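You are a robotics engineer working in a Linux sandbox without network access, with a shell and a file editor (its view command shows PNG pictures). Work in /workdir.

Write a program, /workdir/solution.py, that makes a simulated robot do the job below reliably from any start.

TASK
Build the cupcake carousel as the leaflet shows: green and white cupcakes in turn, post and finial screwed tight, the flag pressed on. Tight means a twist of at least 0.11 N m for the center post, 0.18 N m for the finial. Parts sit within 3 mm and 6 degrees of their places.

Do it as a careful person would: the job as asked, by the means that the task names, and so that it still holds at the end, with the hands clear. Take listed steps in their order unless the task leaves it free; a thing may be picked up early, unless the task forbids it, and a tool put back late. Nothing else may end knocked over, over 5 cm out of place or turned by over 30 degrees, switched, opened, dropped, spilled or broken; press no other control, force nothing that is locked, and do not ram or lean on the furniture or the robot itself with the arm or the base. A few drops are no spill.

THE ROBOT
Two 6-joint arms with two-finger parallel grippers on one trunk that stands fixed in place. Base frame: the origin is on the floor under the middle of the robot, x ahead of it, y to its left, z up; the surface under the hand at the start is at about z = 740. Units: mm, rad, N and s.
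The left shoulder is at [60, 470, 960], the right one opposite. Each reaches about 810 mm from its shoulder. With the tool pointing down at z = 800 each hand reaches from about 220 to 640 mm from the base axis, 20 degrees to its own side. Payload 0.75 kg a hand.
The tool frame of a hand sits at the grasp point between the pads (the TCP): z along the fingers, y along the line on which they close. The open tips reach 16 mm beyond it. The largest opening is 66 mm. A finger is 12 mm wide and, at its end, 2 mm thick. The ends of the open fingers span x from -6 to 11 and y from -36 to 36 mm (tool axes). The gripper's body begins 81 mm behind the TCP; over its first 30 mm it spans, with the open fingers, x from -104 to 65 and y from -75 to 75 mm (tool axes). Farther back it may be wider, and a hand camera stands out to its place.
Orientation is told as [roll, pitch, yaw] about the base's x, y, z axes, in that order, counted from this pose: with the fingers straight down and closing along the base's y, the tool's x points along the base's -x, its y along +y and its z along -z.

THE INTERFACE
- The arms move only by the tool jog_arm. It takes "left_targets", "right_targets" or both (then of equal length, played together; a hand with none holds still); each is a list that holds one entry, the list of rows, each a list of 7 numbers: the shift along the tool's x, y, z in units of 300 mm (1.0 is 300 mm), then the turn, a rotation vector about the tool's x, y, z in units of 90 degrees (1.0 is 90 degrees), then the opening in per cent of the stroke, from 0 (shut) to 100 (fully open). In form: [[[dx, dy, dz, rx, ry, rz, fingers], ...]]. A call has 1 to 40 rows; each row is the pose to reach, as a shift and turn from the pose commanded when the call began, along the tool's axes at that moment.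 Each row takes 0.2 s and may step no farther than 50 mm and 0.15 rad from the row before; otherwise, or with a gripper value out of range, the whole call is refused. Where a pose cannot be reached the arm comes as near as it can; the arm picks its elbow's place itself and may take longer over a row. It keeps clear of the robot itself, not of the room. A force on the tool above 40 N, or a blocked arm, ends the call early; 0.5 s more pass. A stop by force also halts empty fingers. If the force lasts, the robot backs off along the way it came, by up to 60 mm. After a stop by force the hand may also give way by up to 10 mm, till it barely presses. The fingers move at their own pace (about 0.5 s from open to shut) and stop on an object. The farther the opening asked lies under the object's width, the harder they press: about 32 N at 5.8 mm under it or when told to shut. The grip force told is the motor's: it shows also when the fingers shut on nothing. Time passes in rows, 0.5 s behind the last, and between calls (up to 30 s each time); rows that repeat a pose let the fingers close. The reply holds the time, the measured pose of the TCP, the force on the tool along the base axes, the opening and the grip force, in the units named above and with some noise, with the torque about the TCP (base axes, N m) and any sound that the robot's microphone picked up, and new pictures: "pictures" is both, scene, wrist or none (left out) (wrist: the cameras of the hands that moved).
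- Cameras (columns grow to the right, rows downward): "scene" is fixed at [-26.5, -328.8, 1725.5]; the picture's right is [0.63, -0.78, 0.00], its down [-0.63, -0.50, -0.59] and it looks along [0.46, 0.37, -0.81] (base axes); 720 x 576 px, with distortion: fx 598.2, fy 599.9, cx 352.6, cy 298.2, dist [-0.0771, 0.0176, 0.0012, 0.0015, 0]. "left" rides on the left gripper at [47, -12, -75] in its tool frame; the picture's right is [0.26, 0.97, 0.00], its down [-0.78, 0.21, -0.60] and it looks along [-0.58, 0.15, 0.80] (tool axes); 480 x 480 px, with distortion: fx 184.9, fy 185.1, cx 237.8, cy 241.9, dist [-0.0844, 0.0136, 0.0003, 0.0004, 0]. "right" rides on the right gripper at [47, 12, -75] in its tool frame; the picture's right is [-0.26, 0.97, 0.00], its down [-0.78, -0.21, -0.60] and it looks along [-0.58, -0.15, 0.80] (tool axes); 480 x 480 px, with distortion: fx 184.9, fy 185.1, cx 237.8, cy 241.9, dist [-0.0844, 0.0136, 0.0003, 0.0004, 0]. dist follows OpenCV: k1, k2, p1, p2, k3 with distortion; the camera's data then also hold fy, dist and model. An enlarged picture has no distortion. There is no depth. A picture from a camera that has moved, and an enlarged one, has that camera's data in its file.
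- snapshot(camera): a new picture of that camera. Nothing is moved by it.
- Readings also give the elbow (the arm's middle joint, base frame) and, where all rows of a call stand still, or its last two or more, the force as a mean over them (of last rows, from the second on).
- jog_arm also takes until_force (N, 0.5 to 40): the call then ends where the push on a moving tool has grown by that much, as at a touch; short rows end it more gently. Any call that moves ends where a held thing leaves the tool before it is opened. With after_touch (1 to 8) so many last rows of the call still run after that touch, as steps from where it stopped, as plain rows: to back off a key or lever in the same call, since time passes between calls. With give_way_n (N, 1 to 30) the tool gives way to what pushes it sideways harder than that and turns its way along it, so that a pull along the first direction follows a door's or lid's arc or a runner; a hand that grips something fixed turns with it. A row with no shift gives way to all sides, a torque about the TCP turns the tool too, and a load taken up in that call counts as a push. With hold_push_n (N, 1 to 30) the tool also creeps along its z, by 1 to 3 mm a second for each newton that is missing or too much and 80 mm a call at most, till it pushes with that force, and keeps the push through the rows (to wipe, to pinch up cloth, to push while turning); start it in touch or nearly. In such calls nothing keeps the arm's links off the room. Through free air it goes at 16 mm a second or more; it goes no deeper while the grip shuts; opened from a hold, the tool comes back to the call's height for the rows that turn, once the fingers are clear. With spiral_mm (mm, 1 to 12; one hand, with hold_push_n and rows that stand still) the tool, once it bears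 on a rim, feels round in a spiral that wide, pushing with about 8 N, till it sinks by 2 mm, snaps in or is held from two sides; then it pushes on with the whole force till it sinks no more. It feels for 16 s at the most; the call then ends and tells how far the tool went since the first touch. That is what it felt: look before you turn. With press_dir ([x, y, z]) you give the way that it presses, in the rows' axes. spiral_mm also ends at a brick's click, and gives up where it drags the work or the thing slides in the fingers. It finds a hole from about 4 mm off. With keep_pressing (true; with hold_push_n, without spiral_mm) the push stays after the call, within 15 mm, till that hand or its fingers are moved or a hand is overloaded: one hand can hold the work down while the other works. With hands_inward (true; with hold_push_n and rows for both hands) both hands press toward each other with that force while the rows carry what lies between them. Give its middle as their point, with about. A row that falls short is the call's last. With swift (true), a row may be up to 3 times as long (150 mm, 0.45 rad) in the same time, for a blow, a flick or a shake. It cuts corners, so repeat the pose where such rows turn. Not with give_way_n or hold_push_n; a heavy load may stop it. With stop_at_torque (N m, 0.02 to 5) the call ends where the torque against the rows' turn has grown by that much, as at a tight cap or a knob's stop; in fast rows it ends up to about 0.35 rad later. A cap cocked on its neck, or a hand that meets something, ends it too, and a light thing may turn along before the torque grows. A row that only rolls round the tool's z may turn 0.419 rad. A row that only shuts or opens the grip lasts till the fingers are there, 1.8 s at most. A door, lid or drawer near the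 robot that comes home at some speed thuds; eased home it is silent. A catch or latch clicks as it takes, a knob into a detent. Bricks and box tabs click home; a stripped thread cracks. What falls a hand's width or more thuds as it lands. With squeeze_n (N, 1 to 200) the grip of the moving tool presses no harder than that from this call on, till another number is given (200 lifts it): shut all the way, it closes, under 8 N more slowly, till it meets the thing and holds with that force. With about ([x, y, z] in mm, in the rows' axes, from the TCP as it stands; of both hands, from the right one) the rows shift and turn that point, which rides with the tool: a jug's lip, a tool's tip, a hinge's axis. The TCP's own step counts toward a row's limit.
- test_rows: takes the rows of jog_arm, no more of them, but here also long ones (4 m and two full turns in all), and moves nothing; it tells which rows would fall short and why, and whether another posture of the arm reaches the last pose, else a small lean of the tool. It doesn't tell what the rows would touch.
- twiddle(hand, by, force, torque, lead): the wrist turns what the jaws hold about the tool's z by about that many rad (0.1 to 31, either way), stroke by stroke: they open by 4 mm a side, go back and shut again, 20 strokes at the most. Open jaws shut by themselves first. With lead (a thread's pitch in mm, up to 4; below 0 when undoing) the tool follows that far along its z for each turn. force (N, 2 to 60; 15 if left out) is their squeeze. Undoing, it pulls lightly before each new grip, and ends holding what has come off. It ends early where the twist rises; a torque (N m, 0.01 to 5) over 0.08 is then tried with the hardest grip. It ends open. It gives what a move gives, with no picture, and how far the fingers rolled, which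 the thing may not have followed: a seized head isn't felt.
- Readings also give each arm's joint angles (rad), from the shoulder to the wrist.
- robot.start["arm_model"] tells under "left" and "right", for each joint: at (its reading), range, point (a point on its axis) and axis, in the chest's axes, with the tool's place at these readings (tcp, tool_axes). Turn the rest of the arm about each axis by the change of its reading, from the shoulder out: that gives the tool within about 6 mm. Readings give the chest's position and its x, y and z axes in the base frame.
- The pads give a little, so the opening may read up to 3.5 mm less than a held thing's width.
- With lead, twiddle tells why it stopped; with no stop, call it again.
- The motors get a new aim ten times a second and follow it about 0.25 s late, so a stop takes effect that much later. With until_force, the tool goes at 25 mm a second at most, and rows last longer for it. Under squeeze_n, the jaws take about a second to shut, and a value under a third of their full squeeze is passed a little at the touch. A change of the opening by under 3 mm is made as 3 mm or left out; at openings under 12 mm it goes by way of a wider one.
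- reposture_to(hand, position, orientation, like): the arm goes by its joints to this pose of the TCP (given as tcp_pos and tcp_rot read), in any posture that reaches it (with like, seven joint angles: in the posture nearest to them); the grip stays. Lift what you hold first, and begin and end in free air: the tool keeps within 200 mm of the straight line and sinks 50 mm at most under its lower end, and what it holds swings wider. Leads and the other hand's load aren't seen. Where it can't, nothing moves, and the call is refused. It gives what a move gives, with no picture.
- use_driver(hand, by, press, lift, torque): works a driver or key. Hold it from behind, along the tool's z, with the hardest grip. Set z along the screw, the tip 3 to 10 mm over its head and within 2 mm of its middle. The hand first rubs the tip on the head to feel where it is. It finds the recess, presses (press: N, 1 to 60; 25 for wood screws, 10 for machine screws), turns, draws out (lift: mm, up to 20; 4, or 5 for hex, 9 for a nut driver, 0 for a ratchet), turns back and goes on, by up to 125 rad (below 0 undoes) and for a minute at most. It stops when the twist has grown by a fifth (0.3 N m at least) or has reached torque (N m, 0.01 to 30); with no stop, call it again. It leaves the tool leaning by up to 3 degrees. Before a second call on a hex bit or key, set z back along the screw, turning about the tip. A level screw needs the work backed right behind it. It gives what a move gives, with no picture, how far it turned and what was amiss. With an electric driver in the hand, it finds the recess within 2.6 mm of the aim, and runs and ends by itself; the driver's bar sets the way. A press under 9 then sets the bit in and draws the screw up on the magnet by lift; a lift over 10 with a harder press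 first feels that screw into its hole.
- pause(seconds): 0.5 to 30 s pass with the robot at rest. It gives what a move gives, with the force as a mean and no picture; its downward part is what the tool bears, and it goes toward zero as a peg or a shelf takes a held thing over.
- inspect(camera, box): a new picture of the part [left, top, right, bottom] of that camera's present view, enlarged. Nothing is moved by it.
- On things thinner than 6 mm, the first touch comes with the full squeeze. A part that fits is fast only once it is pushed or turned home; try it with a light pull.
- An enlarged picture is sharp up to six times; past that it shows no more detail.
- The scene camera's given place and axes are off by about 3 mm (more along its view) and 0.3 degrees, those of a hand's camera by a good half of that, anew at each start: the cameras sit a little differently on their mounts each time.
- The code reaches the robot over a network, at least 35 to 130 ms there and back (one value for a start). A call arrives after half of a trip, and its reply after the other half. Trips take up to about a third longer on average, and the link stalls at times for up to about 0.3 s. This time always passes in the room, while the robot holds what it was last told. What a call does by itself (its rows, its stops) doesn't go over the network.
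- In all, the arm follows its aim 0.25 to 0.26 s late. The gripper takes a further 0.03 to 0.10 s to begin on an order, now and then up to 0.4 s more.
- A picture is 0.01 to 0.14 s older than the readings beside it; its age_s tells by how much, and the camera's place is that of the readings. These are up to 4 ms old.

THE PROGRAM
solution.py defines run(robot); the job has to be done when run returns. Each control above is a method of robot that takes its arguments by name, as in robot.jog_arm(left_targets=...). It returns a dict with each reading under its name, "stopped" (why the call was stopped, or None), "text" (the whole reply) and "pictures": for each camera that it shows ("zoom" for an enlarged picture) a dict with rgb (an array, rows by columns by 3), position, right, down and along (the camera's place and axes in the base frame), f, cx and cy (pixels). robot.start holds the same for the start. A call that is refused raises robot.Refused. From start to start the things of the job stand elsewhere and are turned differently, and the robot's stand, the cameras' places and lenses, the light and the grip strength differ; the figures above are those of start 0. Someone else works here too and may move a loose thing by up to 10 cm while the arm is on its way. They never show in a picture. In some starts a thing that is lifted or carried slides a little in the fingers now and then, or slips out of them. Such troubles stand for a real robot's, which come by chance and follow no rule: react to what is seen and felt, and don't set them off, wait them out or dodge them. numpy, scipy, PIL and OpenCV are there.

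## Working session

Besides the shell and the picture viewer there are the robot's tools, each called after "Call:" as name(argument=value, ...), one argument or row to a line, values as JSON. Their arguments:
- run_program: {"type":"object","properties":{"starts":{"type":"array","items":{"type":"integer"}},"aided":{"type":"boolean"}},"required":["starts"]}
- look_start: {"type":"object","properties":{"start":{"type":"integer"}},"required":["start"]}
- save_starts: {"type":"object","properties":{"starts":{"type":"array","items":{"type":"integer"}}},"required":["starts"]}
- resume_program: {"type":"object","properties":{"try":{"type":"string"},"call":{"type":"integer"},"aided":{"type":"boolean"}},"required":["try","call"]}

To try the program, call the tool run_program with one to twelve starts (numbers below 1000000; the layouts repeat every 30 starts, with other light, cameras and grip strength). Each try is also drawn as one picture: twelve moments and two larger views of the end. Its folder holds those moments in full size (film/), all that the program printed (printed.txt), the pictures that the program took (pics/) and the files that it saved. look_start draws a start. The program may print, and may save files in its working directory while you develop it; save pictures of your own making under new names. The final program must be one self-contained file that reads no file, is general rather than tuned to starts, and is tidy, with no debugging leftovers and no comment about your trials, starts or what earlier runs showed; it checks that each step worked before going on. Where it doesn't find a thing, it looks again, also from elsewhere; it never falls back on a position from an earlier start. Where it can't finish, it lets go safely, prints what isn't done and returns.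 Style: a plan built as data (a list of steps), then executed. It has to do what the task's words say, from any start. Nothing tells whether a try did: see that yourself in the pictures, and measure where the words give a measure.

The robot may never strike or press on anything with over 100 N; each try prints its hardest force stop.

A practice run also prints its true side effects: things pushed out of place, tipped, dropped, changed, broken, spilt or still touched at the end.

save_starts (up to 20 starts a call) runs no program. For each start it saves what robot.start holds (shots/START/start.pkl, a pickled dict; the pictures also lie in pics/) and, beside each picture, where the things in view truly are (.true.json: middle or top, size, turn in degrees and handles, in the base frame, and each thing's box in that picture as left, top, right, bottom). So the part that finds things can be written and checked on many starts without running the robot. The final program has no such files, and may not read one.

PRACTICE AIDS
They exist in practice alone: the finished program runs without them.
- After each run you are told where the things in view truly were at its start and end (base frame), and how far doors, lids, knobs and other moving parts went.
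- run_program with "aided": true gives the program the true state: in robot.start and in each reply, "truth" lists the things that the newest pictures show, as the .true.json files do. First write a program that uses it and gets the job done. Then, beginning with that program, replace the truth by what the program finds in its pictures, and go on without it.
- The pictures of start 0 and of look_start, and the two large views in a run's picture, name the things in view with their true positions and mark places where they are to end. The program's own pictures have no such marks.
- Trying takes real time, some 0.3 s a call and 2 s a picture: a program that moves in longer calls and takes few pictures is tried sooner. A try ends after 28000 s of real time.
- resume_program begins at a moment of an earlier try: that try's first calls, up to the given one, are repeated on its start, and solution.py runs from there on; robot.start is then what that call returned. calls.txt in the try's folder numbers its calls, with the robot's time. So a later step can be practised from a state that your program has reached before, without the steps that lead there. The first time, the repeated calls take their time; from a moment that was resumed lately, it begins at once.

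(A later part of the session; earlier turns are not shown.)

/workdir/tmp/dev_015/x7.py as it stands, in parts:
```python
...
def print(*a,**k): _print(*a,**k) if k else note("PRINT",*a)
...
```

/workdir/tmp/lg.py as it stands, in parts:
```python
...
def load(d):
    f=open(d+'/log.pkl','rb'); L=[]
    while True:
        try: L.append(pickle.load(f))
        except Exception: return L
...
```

```bash
cd /workdir; grep -h "left the tool" runs/01[3-5]_*/note.txt | cut -c1-250 | head; cat dev/x9.py dev/x7.py dev/x_hook.py dev/x_log.py dev/x_watch.py; cat dev/mock.py; cat tmp/mk.sh; grep -n "resting_poses\|find(" tmp/*.py dev/x*.py dev/mock.py dev/fake.py | cut -c1-160
```

```text
[221 344s r355 c27] TEXT stopped in row 6 (right hand): the held thing left the tool; the commanded pose is now the measured one ['stopped in row 6 (right hand): the held thing left the tool; the commanded pose is now the measured one']
[222 345s r356 c27] TEXT stopped (right hand): the held thing left the tool; the commanded pose is now the measured one ['stopped (right hand): the held thing left the tool; the commanded pose is now the measured one']
[222 345s r356 c27] send [6] RAISES the right arm was stopped: stopped in row 6 (right hand): the held thing left the tool; the commanded pose is now the measured one
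[222 345s r356 c27] attempt drum1 RAISES the right arm was stopped: stopped in row 6 (right hand): the held thing left the tool; the commanded pose is now the measured one
[222 345s r356 c27] PRINT Trying again: the right arm was stopped: stopped in row 6 (right hand): the held thing left the tool; the commanded pose is now the measured one.
[632 1003s r1231 c110] TEXT stopped in row 8 (right hand): the held thing left the tool; the commanded pose is now the measured one ['stopped in row 8 (right hand): the held thing left the tool; the commanded pose is now the measured one']
[633 1004s r1232 c110] send [84] RAISES the right arm was stopped: stopped in row 8 (right hand): the held thing left the tool; the commanded pose is now the measured one
[633 1004s r1232 c110] go right [0.91 0.94 0.74 0.41 0.4  2.72] 120 RAISES the right arm was stopped: stopped in row 8 (right hand): the held thing left the tool; the commanded pose is now the measured one
[633 1004s r1232 c110] put right seat[502. 149. 866.] RAISES the right arm was stopped: stopped in row 8 (right hand): the held thing left the tool; the commanded pose is now the measured one
[633 1004s r1232 c110] attempt canopy14 RAISES the right arm was stopped: stopped in row 8 (right hand): the held thing left the tool; the commanded pose is now the measured one

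# ---- dev only: own fault injection, to practise the recovery from drops
DROPS={}; CUR=[None]
_follow=Arm.follow; _go=Room.go
def go(self,arm,goal,speed=160.0,alone=False):
    i=CUR[0]
    if arm.load and i in DROPS:
        high=DROPS.pop(i); z0=B.hands.origin.pose[2,3]; corners=None
        for m,t,sc in ((16,0.55,[0.15]),(16,1.0,[0.15,0.3]),(9,2.5,[0.07,0.15,0.3,0.5])):
            corners=self.route(arm,goal,m,t,sc) if corners is None else corners
        if corners is not None:
            path=arm.paced(corners,speed); up=arm.pose_at(path)[:,2,3]-arm.pose[2,3]+30
            k=min(int(np.argmax(np.r_[up,999]>high)),8,len(path))
            if k: arm.follow(path[:k])
        note('DROP',arm.load.kind.name,'from',arm.load.pose[:3,3].round(),'height %.0f'%(arm.load.pose[2,3]-z0))
        arm.set_fingers(arm.gap+8); arm.set_fingers(0,arm.load.kind.squeeze); arm.settle_aim()
        raise Lost('dropped on purpose')
    return _go(self,arm,goal,speed,alone)
Room.go=go
_carry=Builder.carry_out
def carry_out(self,step):
    CUR[0]=PLAN.index(step)
    try: _carry(self,step)
    except (Trouble,StopIteration) as e:
        note('PRINT FAILED STEP',step.kind.name,e); CUR[0]=None; self.stand_clear(); self.stale=True
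        if step.kind in (POST,CANOPY,FINIAL): raise Trouble('dev')
Builder.carry_out=carry_out
_run9=run
def run(robot):
    r=np.random.default_rng(int(abs(robot.start['pictures']['scene']['position'][0])*100))
    for i in [r.choice([0,1]),*r.choice(range(2,8),2,False),*r.choice(range(8,14),1,False),r.choice([15,16])]: DROPS[int(i)]=r.uniform(25,85)
    _run9(robot)
WATCH=4800

_run=run
_print=print
def print(*a,**k): _print(*a,**k) if k else note("PRINT",*a)
_binit=Builder.__init__
def _init(s,robot): _binit(s,robot); globals()['ARMS']=s.room.arms; globals()['B']=s
Builder.__init__=_init
def run(robot):
    watchdog(WATCH); robot=Rec(robot)
    try: _run(robot)
    except BaseException: note(_tb.format_exc()); _print('crash')
    _print('steps done',len(B.built),'t',robot.t); note('end')
WATCH=4800

# ---- dev only: hooks
LAST={}
def _draw(outlines,h=300):
    v=outlines[0].view; im=(v.rgb[...,::-1]*(0.7+0.3*v.open[...,None])).astype(np.uint8).copy()
    for o in outlines:
        for p,m,w,s in zip(o.pixels,o.misses,o.weight,o.noise):
            cv2.circle(im,tuple(int(x) for x in p*16),16,(0,0,255) if w<0.3 else (255,0,0) if abs(m)<2*s else (0,255,255),-1,cv2.LINE_AA,4)
    return cv2.resize(im,(im.shape[1]*480//im.shape[0],480),interpolation=cv2.INTER_AREA)
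_fit=fit
def fit(views,parts,*a,**k):
    O=_fit(views,parts,*a,**k)
    if len(views)<=3:
        sc=agreement(O[:,0])
        if sc>=LAST.get('best',-1) or len(parts)>1: LAST.update(best=sc,O=O)
    return O
def _fmt(x):
    if isinstance(x,Arm): return x.side
    if isinstance(x,Part): return x.kind.name
    if isinstance(x,Kind): return x.name
    if callable(x): return ''
    if isinstance(x,Step): return x.kind.name+str(PLAN.index(x))
    if isinstance(x,Seat): return 'seat%s'%(x.pose[:3,3].round())
    if isinstance(x,np.ndarray) and x.shape==(4,4): return 'T%s lean%.0f'%(x[:3,3].round(1),np.arccos(-x[2,2])/DEG*np.sign(-x[2,0]))
    if isinstance(x,tuple): return '('+' '.join(_fmt(y) for y in x)+')'
    if isinstance(x,(float,np.floating)): return '%.2f'%x
    if isinstance(x,list): return '[%d]'%len(x) if not x or not isinstance(x[0],float) else str(np.round(x,2))
    if isinstance(x,np.ndarray) and x.ndim==3: return '%dx'%len(x)+_fmt(x[0])
    return str(x)
def hook(cls,name,after=None,pic=False,quiet=False,before=False):
    f=getattr(cls,name); static=isinstance(cls.__dict__[name],staticmethod)
    def g(self,*a,**k):
        if pic: LAST.clear()
        if before: note('>>',name,*[_fmt(x) for x in a])
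        try: r=f(*a,**k) if static else f(self,*a,**k)
        except Trouble as e: note(name,*[_fmt(x) for x in a],'RAISES',e); raise
        if not quiet: note(name,*[_fmt(x) for x in a],'->',_fmt(r),after(self,*a) if after else '')
        if pic and 'O' in LAST: cv2.imwrite('v%04d_%s.jpg'%(REC.n,name[6:]),np.hstack([_draw(o) for o in LAST['O']]),[cv2.IMWRITE_JPEG_QUALITY,85]); LAST.clear()
        return r
    setattr(cls,name,g)
def _rel(seat,part): 
    return 'off%s tilt%s'%((part.pose[:3,3]-seat.pose[:3,3]).round(1),(part.pose[:2,2]/DEG).round(1))
def _truth(part):
    m=carry(part.pose,part.kind.shape.middle); t=min(REC.truth or [dict(centre=[0,0,0],name='')],key=lambda t:length(m-t['centre']))
    return 'mid%s true %s%s'%(m.round(1),t['name'][-6:],(t['centre']-m).round())
def _grip(arm):
    c=change_of(inverse(arm.pose)@arm.grip.pose); return 'grip%s%s gap%.1f'%(c[:3].round(1),(c[3:]/DEG).round(1),arm.gap)
SEAT=[None]
hook(Eyes,'check_part',lambda s,a,p,u=0:_truth(p)+' slant%.0f'%(slant(p.pose)/DEG),True)
hook(Eyes,'check_grip',lambda s,a:_grip(a),True)
hook(Eyes,'check_seat',lambda s,a,p,st,n=0:_rel(st,p)+' '+_grip(a)+' trim%s base%s '%((a.trim*[1,1,1,57,57,57]).round(1),s.base.pose[:2,3].round(1))+_truth(p),True)
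hook(Eyes,'take_stock',lambda s,v:[(p.kind.name[:3],*p.pose[:2,3].round().astype(int).tolist()) for p in s.room.parts])
hook(Eyes,'calibrate',lambda s:s.base.pose[:3,3]); hook(Room,'choose'); hook(Room,'placing'); hook(Room,'go',quiet=True)
hook(Hands,'best_press'); hook(Eyes,'post_watcher',quiet=True); hook(Hands,'shut_on',quiet=False,after=lambda s,a,p,w=0:'gap %.1f force %.1f'%(a.gap,a.reply[a.side+'_finger_force'])); hook(Hands,'press',lambda s,a,f,e=0:(_rel(SEAT[0],a.load) if a.load else 'tcp%s gap%.1f'%(a.pose[:3,3].round(1),a.gap))+' push%.0f F%s %s'%(a.push,a.reply[a.side+'_wrist_force'],a.heard[-60:]))
hook(Arm,'send',quiet=True); hook(Arm,'home_in'); hook(Hands,'put',quiet=True); hook(Hands,'best_stroke'); hook(Hands,'draw_rack',before=True); hook(Eyes,'look_closely')
hook(Builder,'attempt',before=True,quiet=True); hook(Builder,'mend',before=True,quiet=True); hook(Eyes,'survey',before=True)
_line=Arm.line_to
def line_to(self,*poses,**k):
    r=_line(self,*poses,**k)
    if self.load and SEAT[0] and length(self.load.pose[:2,3]-SEAT[0].pose[:2,3])<15:
        note('  line err',(self.pose[:3,3]-poses[-1][:3,3]).round(1),_rel(SEAT[0],self.load),'F',self.reply[self.side+'_wrist_force'],)
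    return r
Arm.line_to=line_to
_hover=Hands.hover
def hover(self,arm,seat): SEAT[0]=seat; return _hover(self,arm,seat)
Hands.hover=hover
_stroke=Hands.stroke
def stroke(self,arm,part,seat,grips,readings):
    n=len(readings)
    try: r=_stroke(self,arm,part,seat,grips,readings); return r
    finally: note('stroke',(np.array(readings[n:])*100).round().astype(int).tolist())
Hands.stroke=stroke
def _state():
    P=B.room.parts; ref=lambda q: None if q is None else P.index(q) if q in P else 'left' if q is ARMS[0].grip else 'right'
    return dict(arms=[dict(angles=a.angles,errors=a.errors.copy(),trim=a.trim.copy(),gap=a.gap,grip=(a.grip.offset,a.grip.change.copy()),load=ref(a.load)) for a in ARMS],
        cams=[(c.errors.copy(),c.tint) for c in (ARMS[0].camera,ARMS[1].camera,B.eyes.scene)],
        parts=[(p.kind.name,p.offset,p.change.copy(),ref(p.parent),p.done) for p in P],squash=[p.squash for p in P])
def dumper(name):
    f=getattr(Eyes,name)
    def g(self,arm,*a):
        part=a[0] if a else arm.load
        if part.kind not in (FLAG,GREEN_CUPCAKE,WHITE_CUPCAKE) or part.kind.soft and name=='check_part' or part not in B.room.parts: return f(self,arm,*a)
        d=dict(name=name,arm=arm.side,part=B.room.parts.index(part),before=_state(),args=[(x.offset,B.room.parts.index(x.parent),x.fitting.lips) if isinstance(x,Seat) else x for x in a[1:]]); REC.shots=[]
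        r=f(self,arm,*a); d.update(after=_state(),result=r,shots=[(k,{**p,'rgb':cv2.imencode('.png',np.uint8(p['rgb']))[1]}) for k,p in REC.shots]); REC.shots=None
        _pickle.dump(d,open('s%04d.pkl'%REC.n,'wb')); return r
    setattr(Eyes,name,g)
for _n in ('check_part','check_grip','check_seat'): dumper(_n)

# ---- dev only: logging
import pickle as _pickle, time as _time, traceback as _tb, json as _json, glob as _glob
np.set_printoptions(precision=2, suppress=True, linewidth=220)
_T0=_time.time(); _NOTE=open('note.txt','a') if __name__!='prog' else None
class Rec:
    def __init__(s, robot, log=True):
        s.robot=robot; s.start=robot.start; s.Refused=robot.Refused; s.n=0; s.t=0; s.f=open('log.pkl','wb'); s.truth=None; s.shots=None
        s.put('start',{},robot.start); globals()['REC']=s
    def put(s,name,kw,rep):
        r=dict(rep)
        if r.get('pictures'): r['pictures']={c:{k:v for k,v in p.items() if k!='rgb'} for c,p in r['pictures'].items()}
        if r.get('truth'): s.truth=r['truth']
        s.t=r.get('time_s',s.t)
        _pickle.dump(dict(n=s.n,name=name,kw=kw,rep=r,aims=[(a.aim,a.push) for a in globals().get('ARMS',[])]),s.f); s.f.flush()
    def __getattr__(s,name):
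        def call(**kw):
            s.n+=1
            try: rep=getattr(s.robot,name)(**kw)
            except s.Refused as e:
                note('REFUSED',name,e); s.put(name,kw,dict(refused=str(e))); raise
            s.put(name,kw,rep)
            if s.shots is not None: s.shots+=list((rep.get('pictures') or {}).items())
            odd=[l for l in rep.get('text','').split('\n') if any(w in l.lower() for w in('sound','hear','click','thud','crack','slid','stopp'))]
            if odd or rep.get('stopped'): note('TEXT',rep.get('stopped'),[l[:200] for l in odd])
            return rep
        return call
def note(*a):
    r=globals().get('REC')
    print('[%d %.0fs r%.0f c%.0f]'%(r.n if r else 0,r.t if r else 0,_time.time()-_T0,_time.process_time()),*a,file=_NOTE,flush=True)
def which_start(robot):
    for s in range(30):
        try: j=_json.load(open(f'/workdir/shots/{s}/pics/000_scene.json'))
        except Exception: continue
        if np.allclose(j['position'],robot.start['pictures']['scene']['position'],atol=.2): return s
import os as _os, signal as _signal, threading as _threading
def watchdog(seconds):
    def ring(*_): raise KeyboardInterrupt('watchdog')
    _signal.signal(_signal.SIGALRM, ring); _signal.alarm(int(seconds))
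    t=_threading.Timer(seconds+90, lambda: _os._exit(3)); t.daemon=True; t.start()
# runs the planner and the motion code on a known layout, with looking switched off
import sys,os,json,glob,pickle,time; sys.path[:0]=[os.environ.get('SOL','/workdir'),'/workdir/dev']
import numpy as np
os.makedirs('/workdir/tmp/w%d'%os.getpid(),exist_ok=True); os.chdir('/workdir/tmp/w%d'%os.getpid())
import solution as S, fake
g=S.__dict__; globals().update({k:v for k,v in g.items() if not k.startswith('__')})
def layout(s):
    decks=pickle.load(open('/workdir/tmp/decks.pkl','rb')); T={}
    for k,p in ((0,(450,153)),(11,(444,100)),(19,(495,0)),(10,(495,160))): decks[k]=frame([*p,756],about(2,30*DEG))
    decks[s][2,3]=760
    for c in('scene','left','right'):
        for t in json.load(open(f'/workdir/shots/{s}/pics/000_{c}.true.json'))['things']: T[t['name'],tuple(t['centre'])]=t
    K={'center post':POST,'mirror drum':DRUM,'twisted pole':POLE,'striped canopy':CANOPY,'finial':FINIAL,'mini cupcake':GREEN_CUPCAKE}; parts=[]; n=0
    for t in T.values():
        k=K.get(t['name'])
        if k is None: continue
        if k is GREEN_CUPCAKE: n+=1; k=(GREEN_CUPCAKE,WHITE_CUPCAKE)[n%2]
        P=frame([*t['centre'][:2],k.stand],about(2,t['yaw']*DEG))
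        if k is FINIAL: P=frame([*t['centre'][:2],t['centre'][2]-754],about(2,t['yaw']*DEG))@resting_poses(k,True)[9]
        parts.append(Part(k,P))
        if k is POST: parts.append(Part(FLAG,P@frame([140,0,0],about(2,np.pi/2))))
    return decks[s],parts
def shaken(seed):
    # a seen layout with everything moved about, keeping the gaps that the real ones have
    r=np.random.default_rng(seed); deck,parts=layout(seed%20); base=Part(BASE,deck)
    groups=[[p for p in parts if p.kind is POLE],[p for p in parts if p.kind in (POST,FLAG)]]+[[p] for p in parts if p.kind not in (POLE,POST,FLAG)]
    for G in groups:
        for _ in range(30):
            far=60 if G[0].kind.soft or G[0].kind is FINIAL else 25; mid=np.mean([p.pose[:3,3] for p in G],0)*[1,1,0]
            M=frame(mid+[*r.uniform(-far,far,2),0])@spun(r.uniform(-1,1)*(8*DEG if len(G)>1 else np.pi))@frame(-mid)
            new=[Part(p.kind,M@p.pose) for p in G]; rest=[base]+[p for p in parts if p not in G]
            ok=all(p.gap_to([q for q in rest if q.kind is not POLE])>20 and p.gap_to([q for q in rest if q.kind is POLE] or rest)>38 and 270<p.pose[0,3]<765 and p.pose[1,3]<640 for p in new)
            if ok:
                for p,q in zip(G,new): p.ride_on(None,q.pose)
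                break
    return deck,parts
def patch(s):
    deck,parts=layout(s) if s<20 else shaken(s); E=S.Eyes
    def calibrate(e):
        for a in e.arms: e.room.go(a,a.parking)
        b=e.base=Part(BASE,deck); far=heading(deck[:3,3]-e.arms[0].chain.shoulder)-heading(deck[:3,0]); b.ride_on(None,deck@spun(far-wrap(far,BASE.period))); b.done=True
        e.room.parts=[b]+parts; e.note_fixtures(); return []
    def check_seat(e,a,p,st,n=0):
        if p is not a.load and p.kind in (POST,FINIAL) and getattr(p,'strokes',0):
            p.ride_on(p.parent,raised(st.pose@spun(st.spin(p)),max(st.slack-0.5*p.strokes,0.)))
        return .9,.9
    E.calibrate=calibrate; E.survey=lambda e,v=():None; E.check_part=lambda e,a,p,u=False:.9; E.check_grip=lambda e,a:.9; E.check_seat=check_seat
    if not hasattr(S.Hands,'_so'):
        S.Hands._so=S.Hands.shut_on; S.Hands._st=S.Hands.stroke; S.Hands._pr=S.Hands.press
        def shut(h,arm,part,w=None): R.width[arm.side]=(w or part.kind.width)-1.5; return S.Hands._so(h,arm,part,w)
        def stroke(h,arm,part,*a): part.strokes=getattr(part,'strokes',0)+1; S.Hands._st(h,arm,part,*a); return part.strokes>17
        def press(h,arm,f,*e):
            S.Hands._pr(h,arm,f,*e)
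            if max(f)>10: arm.heard+='snap'
        S.Hands.shut_on=shut; S.Hands.stroke=stroke; S.Hands.press=press
for s in map(int,sys.argv[1:]):
    patch(s); R=fake.make(g,s%20); t0=time.time(); S.note('START',s); S.run(R); print(s,'cpu %.0f sim %.0f calls %d'%(time.time()-t0,R.r['time_s'],R.calls),os.getcwd(),flush=True)
#!/bin/bash
cd /workdir; rm -rf tmp/w[0-9]*; ./build.sh x_watch x_log x_hook x7 >/dev/null
printf '%s\n' "$@" | xargs -P2 -I{} sh -c 'timeout 270 python3 dev/mock.py {} > tmp/mk{}.txt 2>&1; d=$(tail -n1 tmp/mk{}.txt | sed "s/.* //"); cp $d/note.txt tmp/mknote{}.txt'
for s in "$@"; do tail -n1 tmp/mk$s.txt | cut -c1-40; grep -E "PRINT|Trace|Error|draw_rack" tmp/mknote$s.txt | grep -v "is built" | cut -c1-150 | head -${H:-6}; done
tmp/b1.py:4:f=find(V[:1],BASE,3,[],((330,-250),(700,350))); print([(s,p.pose[:3,3],heading(p.pose[:3,0])/DEG) for s,p in f])
tmp/cal.py:28:    base=find(V[:1],BASE,1,[],((330,-250),(700,350)))[0][1]
tmp/det.py:12:        r=find([v],kind,n,known,lying=kind is FINIAL); known+=[p for _,p in r]
tmp/reach.py:18:        if k is FINIAL: P=frame([*t['centre'][:2],0])@resting_poses(k,True)[rng.integers(12)]
tmp/sh3.py:7:for kind,rest in ((GREEN_CUPCAKE,frame(Z*TABLE)),(FINIAL,resting_poses(FINIAL,True)[0]),(FINIAL,resting_poses(FINIAL,True)[3]),(POLE,frame(Z*744)),
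tmp/solution_013.py:710:def resting_poses(kind, lying):
tmp/solution_013.py:739:def find(views, kind, count, known, area, lying=False):
tmp/solution_013.py:747:    rests = resting_poses(kind, lying)
tmp/solution_013.py:1184:            rests = resting_poses(part.kind, True)
tmp/solution_013.py:1303:                for score, base in find([view], BASE, 1, [], BASE_AREA):
tmp/solution_013.py:1358:                    found += find(views, kind, count, room.parts, TABLE_AREA, lying)
tmp/solution_013.py:1392:            for score, found in find(views, BASE, 1, [], BASE_AREA):
tmp/solution_013.py:1438:            rests = np.vstack([resting_poses(kind, True), resting_poses(kind, False)])
tmp/solution_014.py:713:def resting_poses(kind, lying):
tmp/solution_014.py:742:def find(views, kind, count, known, area, lying=False):
tmp/solution_014.py:750:    rests = resting_poses(kind, lying)
tmp/solution_014.py:1194:            rests = resting_poses(part.kind, True)
tmp/solution_014.py:1314:                for score, base in find([view], BASE, 1, [], BASE_AREA):
tmp/solution_014.py:1369:                    found += find(views, kind, count, room.parts, TABLE_AREA, lying)
tmp/solution_014.py:1403:            for score, found in find(views, BASE, 1, [], BASE_AREA):
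tmp/solution_014.py:1458:            rests = np.vstack([resting_poses(kind, True), resting_poses(kind, False)])
tmp/sur.py:15:        f=find(V,kind,n+1,known,((200,-650),(850,760)),ly); o=''
dev/x5.py:17:        found=find([view],BASE,1,[],area=((330,-250),(700,350)))
dev/mock.py:19:        if k is FINIAL: P=frame([*t['centre'][:2],t['centre'][2]-754],about(2,t['yaw']*DEG))@resting_poses(k,True)[9]
```

```bash
cd /workdir; ls runs | tail -15; ls runs/016_* -d; d=$(ls -d runs/016_* | head -1); ls $d; ls $d/pics | head; ls $d/pics | wc -l; cat dev/fake.py; nproc; free -g
```

```text
015_start71
015_start74
015_start78
016_start102
016_start103
016_start106
016_start108
016_start109
016_start90
016_start92
016_start93
016_start94
016_start96
016_start98
016_start99
runs/016_start102
runs/016_start103
runs/016_start106
runs/016_start108
runs/016_start109
runs/016_start90
runs/016_start92
runs/016_start93
runs/016_start94
runs/016_start96
runs/016_start98
runs/016_start99
calls.txt
film
film.png
log.pkl
note.txt
pics
printed.txt
solution.py
v0085_part.jpg
v0087_part.jpg
v0093_grip.jpg
v0148_part.jpg
v0151_part.jpg
v0154_part.jpg
v0178_part.jpg
v0181_part.jpg
v0184_part.jpg
v0208_part.jpg
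v0211_part.jpg
v0214_part.jpg
v0263_part.jpg
v0266_part.jpg
v0269_part.jpg
v0293_part.jpg
v0296_part.jpg
v0299_part.jpg
v0323_part.jpg
v0326_part.jpg
v0329_part.jpg
v0353_part.jpg
v0356_part.jpg
v0359_part.jpg
v0408_part.jpg
v0411_part.jpg
v0414_part.jpg
000_left.json
000_left.png
000_right.json
000_right.png
000_scene.json
000_scene.png
006_zoom.json
006_zoom.png
007_zoom.json
007_zoom.png
460
# a kinematic stand-in for the robot, to catch slips of the pen before a real run
import pickle, numpy as np
def make(g,s):
    start=pickle.load(open(f'/workdir/shots/{s}/start.pkl','rb'))
    class Fake:
        class Refused(Exception): pass
        def __init__(f):
            f.start=start; f.r={k:v for k,v in start.items() if k not in('pictures','arm_model')}; f.r['stopped']=None; f.r['text']=''
            f.T={h:g['frame'](start[h+'_tcp_pos'],g['Rotation'].from_euler('xyz',start[h+'_tcp_rot']).as_matrix()@g['TOOL_DOWN']) for h in('left','right')}
            f.m={h:g['inverse'](f.T[h])@g['told_pose'](start['pictures'][h]) for h in f.T}; f.arm={}; f.P=dict(f.T); f.calls=0; f.pics=0; f.width={}
        def upd(f,h):
            a=g['ARMS'][h=='right']; q=a.chain.solve(f.T[h]); sg=a.sag(q+a.sag(q,a.push),a.push); q2=q+sg; fr=g['FRICTION']+.4*abs(sg)
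            old=a.chain.solve(f.P[h]); q2=np.clip(old,q2-fr,q2+fr); P=f.P[h]=a.chain.pose(q2)
            f.r[h+'_tcp_pos']=P[:3,3].tolist(); f.r[h+'_tcp_rot']=g['Rotation'].from_matrix(P[:3,:3]@g['TOOL_DOWN']).as_euler('xyz').tolist(); f.calls+=1
            return dict(f.r)
        def reposture_to(f,hand,position,orientation,like=None):
            f.T[hand]=g['frame'](position,g['Rotation'].from_euler('xyz',orientation).as_matrix()@g['TOOL_DOWN']); return f.upd(hand)
        def jog_arm(f,pictures=None,**kw):
            for h in f.T:
                if h+'_targets' in kw:
                    rows=np.array(kw[h+'_targets'][0]); assert len(rows)<=40 and np.isfinite(rows).all()
                    T0=f.T[h]
                    for row in rows[-8:]: f.T[h]=T0@g['nudge'](row[:6]*np.repeat([300,np.pi/2],3)); f.upd(h); f.calls-=1
                    f.r[h+'_finger_gap']=rows[-1,6]*.66 or f.width[h]; f.r['time_s']+=.2*len(rows)+.6; r=f.upd(h)
            return r
        def pause(f,seconds): f.r['time_s']+=seconds; return dict(f.r)
        def pic(f,c):
            p=dict(start['pictures'][c]); f.pics+=1
            if c in f.T: T=f.P[c]@f.m[c]; p.update(position=T[:3,3],right=T[:3,0],down=T[:3,1],along=T[:3,2])
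            return p
        def snapshot(f,camera): return dict(pictures={camera:f.pic(camera)})
        def inspect(f,camera,box): return dict(pictures={'zoom':f.pic(camera)})
    return Fake()
2
               total        used        free      shared  buff/cache   available
Mem:               3           0           3           0           0           3
Swap:              0           0           0
```

```bash
cd /workdir; for f in $(grep -l "left the tool" runs/01[3-5]_*/note.txt); do echo $f; n=$(grep -n "left the tool" $f | head -1 | cut -d: -f1); sed -n "$((n-4)),$((n+14))p" $f | cut -c1-200; done; cat dev/a_geom.py | head -30
```

```text
runs/014_start30/note.txt
[216 335s r348 c27] check_part right drum -> 0.75 mid[ 403.1 -383.6  798.7] true r drum[-1. -1.  1.] slant0
[218 336s r349 c27] check_part right drum -> 0.76 mid[ 403.  -383.3  798.3] true r drum[-1. -2.  2.] slant0
[219 339s r350 c27] home_in T[ 403.1 -383.4  833.3] lean-65 -> 1.05 
[220 341s r353 c27] shut_on right drum -> None gap 38.1 force 18.8
[221 344s r355 c27] TEXT stopped in row 6 (right hand): the held thing left the tool; the commanded pose is now the measured one ['stopped in row 6 (right hand): the held thing left the tool; the comm
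[222 345s r356 c27] TEXT stopped (right hand): the held thing left the tool; the commanded pose is now the measured one ['stopped (right hand): the held thing left the tool; the commanded pose is now 
[222 345s r356 c27] send [6] RAISES the right arm was stopped: stopped in row 6 (right hand): the held thing left the tool; the commanded pose is now the measured one
[222 345s r356 c27] attempt drum1 RAISES the right arm was stopped: stopped in row 6 (right hand): the held thing left the tool; the commanded pose is now the measured one
[222 345s r356 c27] PRINT Trying again: the right arm was stopped: stopped in row 6 (right hand): the held thing left the tool; the commanded pose is now the measured one.
[222 345s r356 c27] >> mend drum1 [1]
[222 345s r356 c27] mend drum1 [1] RAISES the drum slipped out of the fingers
[222 345s r356 c27] PRINT Trying again: the drum slipped out of the fingers.
[222 345s r356 c27] >> mend drum1 [2]
[222 345s r356 c27] >> survey
[245 388s r408 c37] take_stock [11] -> True [('bas', 446, 152), ('cen', 446, 152), ('can', 572, -172), ('dru', 411, -378), ('pol', 585, 395), ('pol', 590, 355), ('pol', 581, 435), ('pol', 576, 474), (
[245 388s r408 c37] survey -> None 
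[245 388s r408 c37] >> attempt drum1
[245 388s r414 c41] choose [1] seat[446. 152. 760.] [6] -> (right drum T[ 0.  0. 95.] lean-65 seat[446. 152. 760.]) 
[247 406s r423 c42] check_part right drum -> 0.76 mid[ 411.  -379.2  798.5] true r drum[-1. -1.  1.] slant0
runs/015_start67/note.txt
[625 980s r1197 c104] home_in T[ 586.3 -226.   804.5] lean-65 -> 1.19 
[626 982s r1199 c104] shut_on right canopy -> None gap 33.6 force 32.9
[628 984s r1202 c104] check_grip right -> 0.78 grip[-0.5 -1.1 -0.2][ 0.4  0.2 -0.5] gap33.3
[628 984s r1202 c104] placing right seat[502. 149. 866.] -> (0.17 T[500.4 143.4 931.9] lean-65) 
[632 1003s r1231 c110] TEXT stopped in row 8 (right hand): the held thing left the tool; the commanded pose is now the measured one ['stopped in row 8 (right hand): the held thing left the tool; the c
[633 1004s r1232 c110] send [84] RAISES the right arm was stopped: stopped in row 8 (right hand): the held thing left the tool; the commanded pose is now the measured one
[633 1004s r1232 c110] go right [0.91 0.94 0.74 0.41 0.4  2.72] 120 RAISES the right arm was stopped: stopped in row 8 (right hand): the held thing left the tool; the commanded pose is now the measure
[633 1004s r1232 c110] put right seat[502. 149. 866.] RAISES the right arm was stopped: stopped in row 8 (right hand): the held thing left the tool; the commanded pose is now the measured one
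[633 1004s r1232 c110] attempt canopy14 RAISES the right arm was stopped: stopped in row 8 (right hand): the held thing left the tool; the commanded pose is now the measured one
[633 1004s r1232 c110] PRINT Trying again: the right arm was stopped: stopped in row 8 (right hand): the held thing left the tool; the commanded pose is now the measured one.
[633 1004s r1232 c110] >> mend canopy14 [1]
[633 1004s r1232 c110] mend canopy14 [1] RAISES the canopy slipped out of the fingers
[633 1004s r1232 c110] PRINT Trying again: the canopy slipped out of the fingers.
[633 1004s r1232 c110] >> mend canopy14 [2]
[633 1004s r1232 c110] >> survey
[655 1043s r1272 c117] take_stock [11] -> True [('bas', 502, 148), ('dru', 502, 149), ('cen', 502, 148), ('gre', 467, 89), ('gre', 570, 147), ('whi', 536, 206), ('whi', 536, 90), ('pol', 416, 98), ('p
[655 1043s r1272 c117] survey -> None 
[655 1043s r1272 c117] >> attempt canopy14
[655 1043s r1274 c118] choose [1] seat[502. 148. 866.] [6] -> (right canopy T[ 0.9  6.7 65.2] lean58 seat[502. 148. 866.]) 
import collections
import contextlib
import functools
import itertools
from dataclasses import dataclass

import cv2
import numpy as np
from scipy.sparse.csgraph import dijkstra
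from scipy.spatial import ConvexHull
from scipy.spatial.transform import Rotation

# ---------------------------------------------------------------- geometry (mm and rad; poses are 4 x 4)

X, Y, Z = np.eye(3)
DEG = np.pi / 180
TOOL_DOWN = np.diag([-1.0, 1.0, -1.0])
inverse = np.linalg.inv


def length(vectors):
    return np.linalg.norm(vectors, axis=-1)


def unit(vectors):
    return vectors / length(vectors)[..., None]


def turn(vector):
    return cv2.Rodrigues(np.asarray(vector, float))[0]
```

```bash
cd /workdir; cat tmp/lg.py | head -30; grep -c "left the tool" runs/016_*/note.txt; python3 - <<'E'
import pickle
f=open('/workdir/runs/016_start94/log.pkl','rb'); L=[]
while True:
    try: L.append(pickle.load(f))
    except EOFError: break
print(len(L)); print([(e['n'],e['name'],list(e['rep'].get('pictures') or [])) for e in L[:14]])
print(L[6]['rep']['pictures'].keys(), [ (k,type(v)) for k,v in list(L[6]['rep']['pictures'].values())[0].items()])
E
ls runs/016_start94/pics | head -20; ls runs/016_start94/pics | wc -l; du -sh runs; df -h . | tail -1; sed -n 30,103p dev/a_geom.py
```

```text
import pickle,sys,numpy as np
def load(d):
    f=open(d+'/log.pkl','rb'); L=[]
    while True:
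        try: L.append(pickle.load(f))
        except Exception: return L
if __name__=='__main__':
    L=load(sys.argv[1]); side=sys.argv[4]
    for e in L[int(sys.argv[2]):int(sys.argv[3])+1]:
        r=e['rep']
        if e['name']=='jog_arm': print(e['n'],len(e['kw'].get(side+'_targets',[[]])[0]),r[side+'_tcp_pos'],'F',r[side+'_wrist_force'],'gap',r[side+'_finger_gap'],[k for k in r if 'heard' in k or 'sound' in k],r['stopped'])
runs/016_start102/note.txt:0
runs/016_start103/note.txt:0
runs/016_start106/note.txt:0
runs/016_start108/note.txt:0
runs/016_start109/note.txt:0
runs/016_start90/note.txt:0
runs/016_start92/note.txt:0
runs/016_start93/note.txt:0
runs/016_start94/note.txt:0
runs/016_start96/note.txt:0
runs/016_start98/note.txt:0
runs/016_start99/note.txt:0
313
[(0, 'start', ['scene', 'right', 'left']), (1, 'reposture_to', []), (2, 'reposture_to', []), (3, 'jog_arm', []), (4, 'jog_arm', []), (5, 'inspect', ['zoom']), (6, 'inspect', ['zoom']), (7, 'inspect', ['zoom']), (8, 'inspect', ['zoom']), (9, 'inspect', ['zoom']), (10, 'jog_arm', []), (11, 'snapshot', ['left']), (12, 'inspect', ['zoom']), (13, 'jog_arm', [])]
dict_keys(['zoom']) [('position', <class 'numpy.ndarray'>), ('right', <class 'numpy.ndarray'>), ('down', <class 'numpy.ndarray'>), ('along', <class 'numpy.ndarray'>), ('f', <class 'float'>), ('cx', <class 'float'>), ('cy', <class 'float'>), ('age_s', <class 'float'>)]
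000_left.json
000_left.png
000_right.json
000_right.png
000_scene.json
000_scene.png
006_zoom.json
006_zoom.png
007_zoom.json
007_zoom.png
008_zoom.json
008_zoom.png
009_zoom.json
009_zoom.png
010_zoom.json
010_zoom.png
012_left.json
012_left.png
013_zoom.json
013_zoom.png
322
12G	runs
/dev/vda        252G   13G   69G  16% /
    return cv2.Rodrigues(np.asarray(vector, float))[0]


def about(axis, angles):
    """Rotations about the x, y or z axis (0, 1 or 2)."""
    i, j = (axis + 1) % 3, (axis + 2) % 3
    rotations = np.zeros(np.shape(angles) + (3, 3))
    rotations[..., axis, axis] = 1
    rotations[..., i, i] = rotations[..., j, j] = np.cos(angles)
    rotations[..., j, i], rotations[..., i, j] = np.sin(angles), -np.sin(angles)
    return rotations


def frame(position=(0, 0, 0), rotation=np.eye(3)):
    pose = np.zeros(np.broadcast_shapes(np.shape(position)[:-1], rotation.shape[:-2]) + (4, 4))
    pose[..., :3, :3], pose[..., :3, 3], pose[..., 3, 3] = rotation, position, 1
    return pose


def carry(poses, points):
    """Points given in a pose's axes, in the axes that the pose is given in."""
    origin = poses[..., None, :3, 3] if poses.ndim > 2 else poses[:3, 3]
    return np.asarray(points, float) @ np.swapaxes(poses[..., :3, :3], -1, -2) + origin


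def nudge(change):
    """The pose made of a shift (first three numbers) and a turn (last three)."""
    return frame(change[:3], turn(change[3:]))


def change_of(pose):
    return np.r_[pose[:3, 3], Rotation.from_matrix(pose[:3, :3]).as_rotvec()]


def raised(pose, height):
    return frame(np.multiply.outer(height, Z)) @ pose


def spun(angles):
    return frame(rotation=about(2, angles))


def heading(vectors):
    return np.arctan2(vectors[..., 1], vectors[..., 0])


def level(angles):
    return about(2, angles)[..., 0]


def wrap(angle, period=2 * np.pi):
    return (angle + period / 2) % period - period / 2


def slant(pose):
    """The angle between a part's axis and the vertical."""
    return np.arccos(np.clip(pose[2, 2], -1, 1))


def swing(start, end):
    """The shortest rotation that takes one direction into another."""
    axis = np.cross(start, end)
    return turn(axis / max(length(axis), 1e-12) * np.arctan2(length(axis), start @ end))


def tool_axes(bearing, lean):
    """Fingers pointing down and leaning towards a bearing; they close along a level line."""
    return about(2, bearing) @ about(1, -lean) @ TOOL_DOWN


def blend(start, end, count):
    """Evenly spaced poses after start, up to end."""
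    change = change_of(inverse(start) @ end)
    return np.array([start @ nudge(change * share) for share in np.arange(1, count + 1) / count])
```

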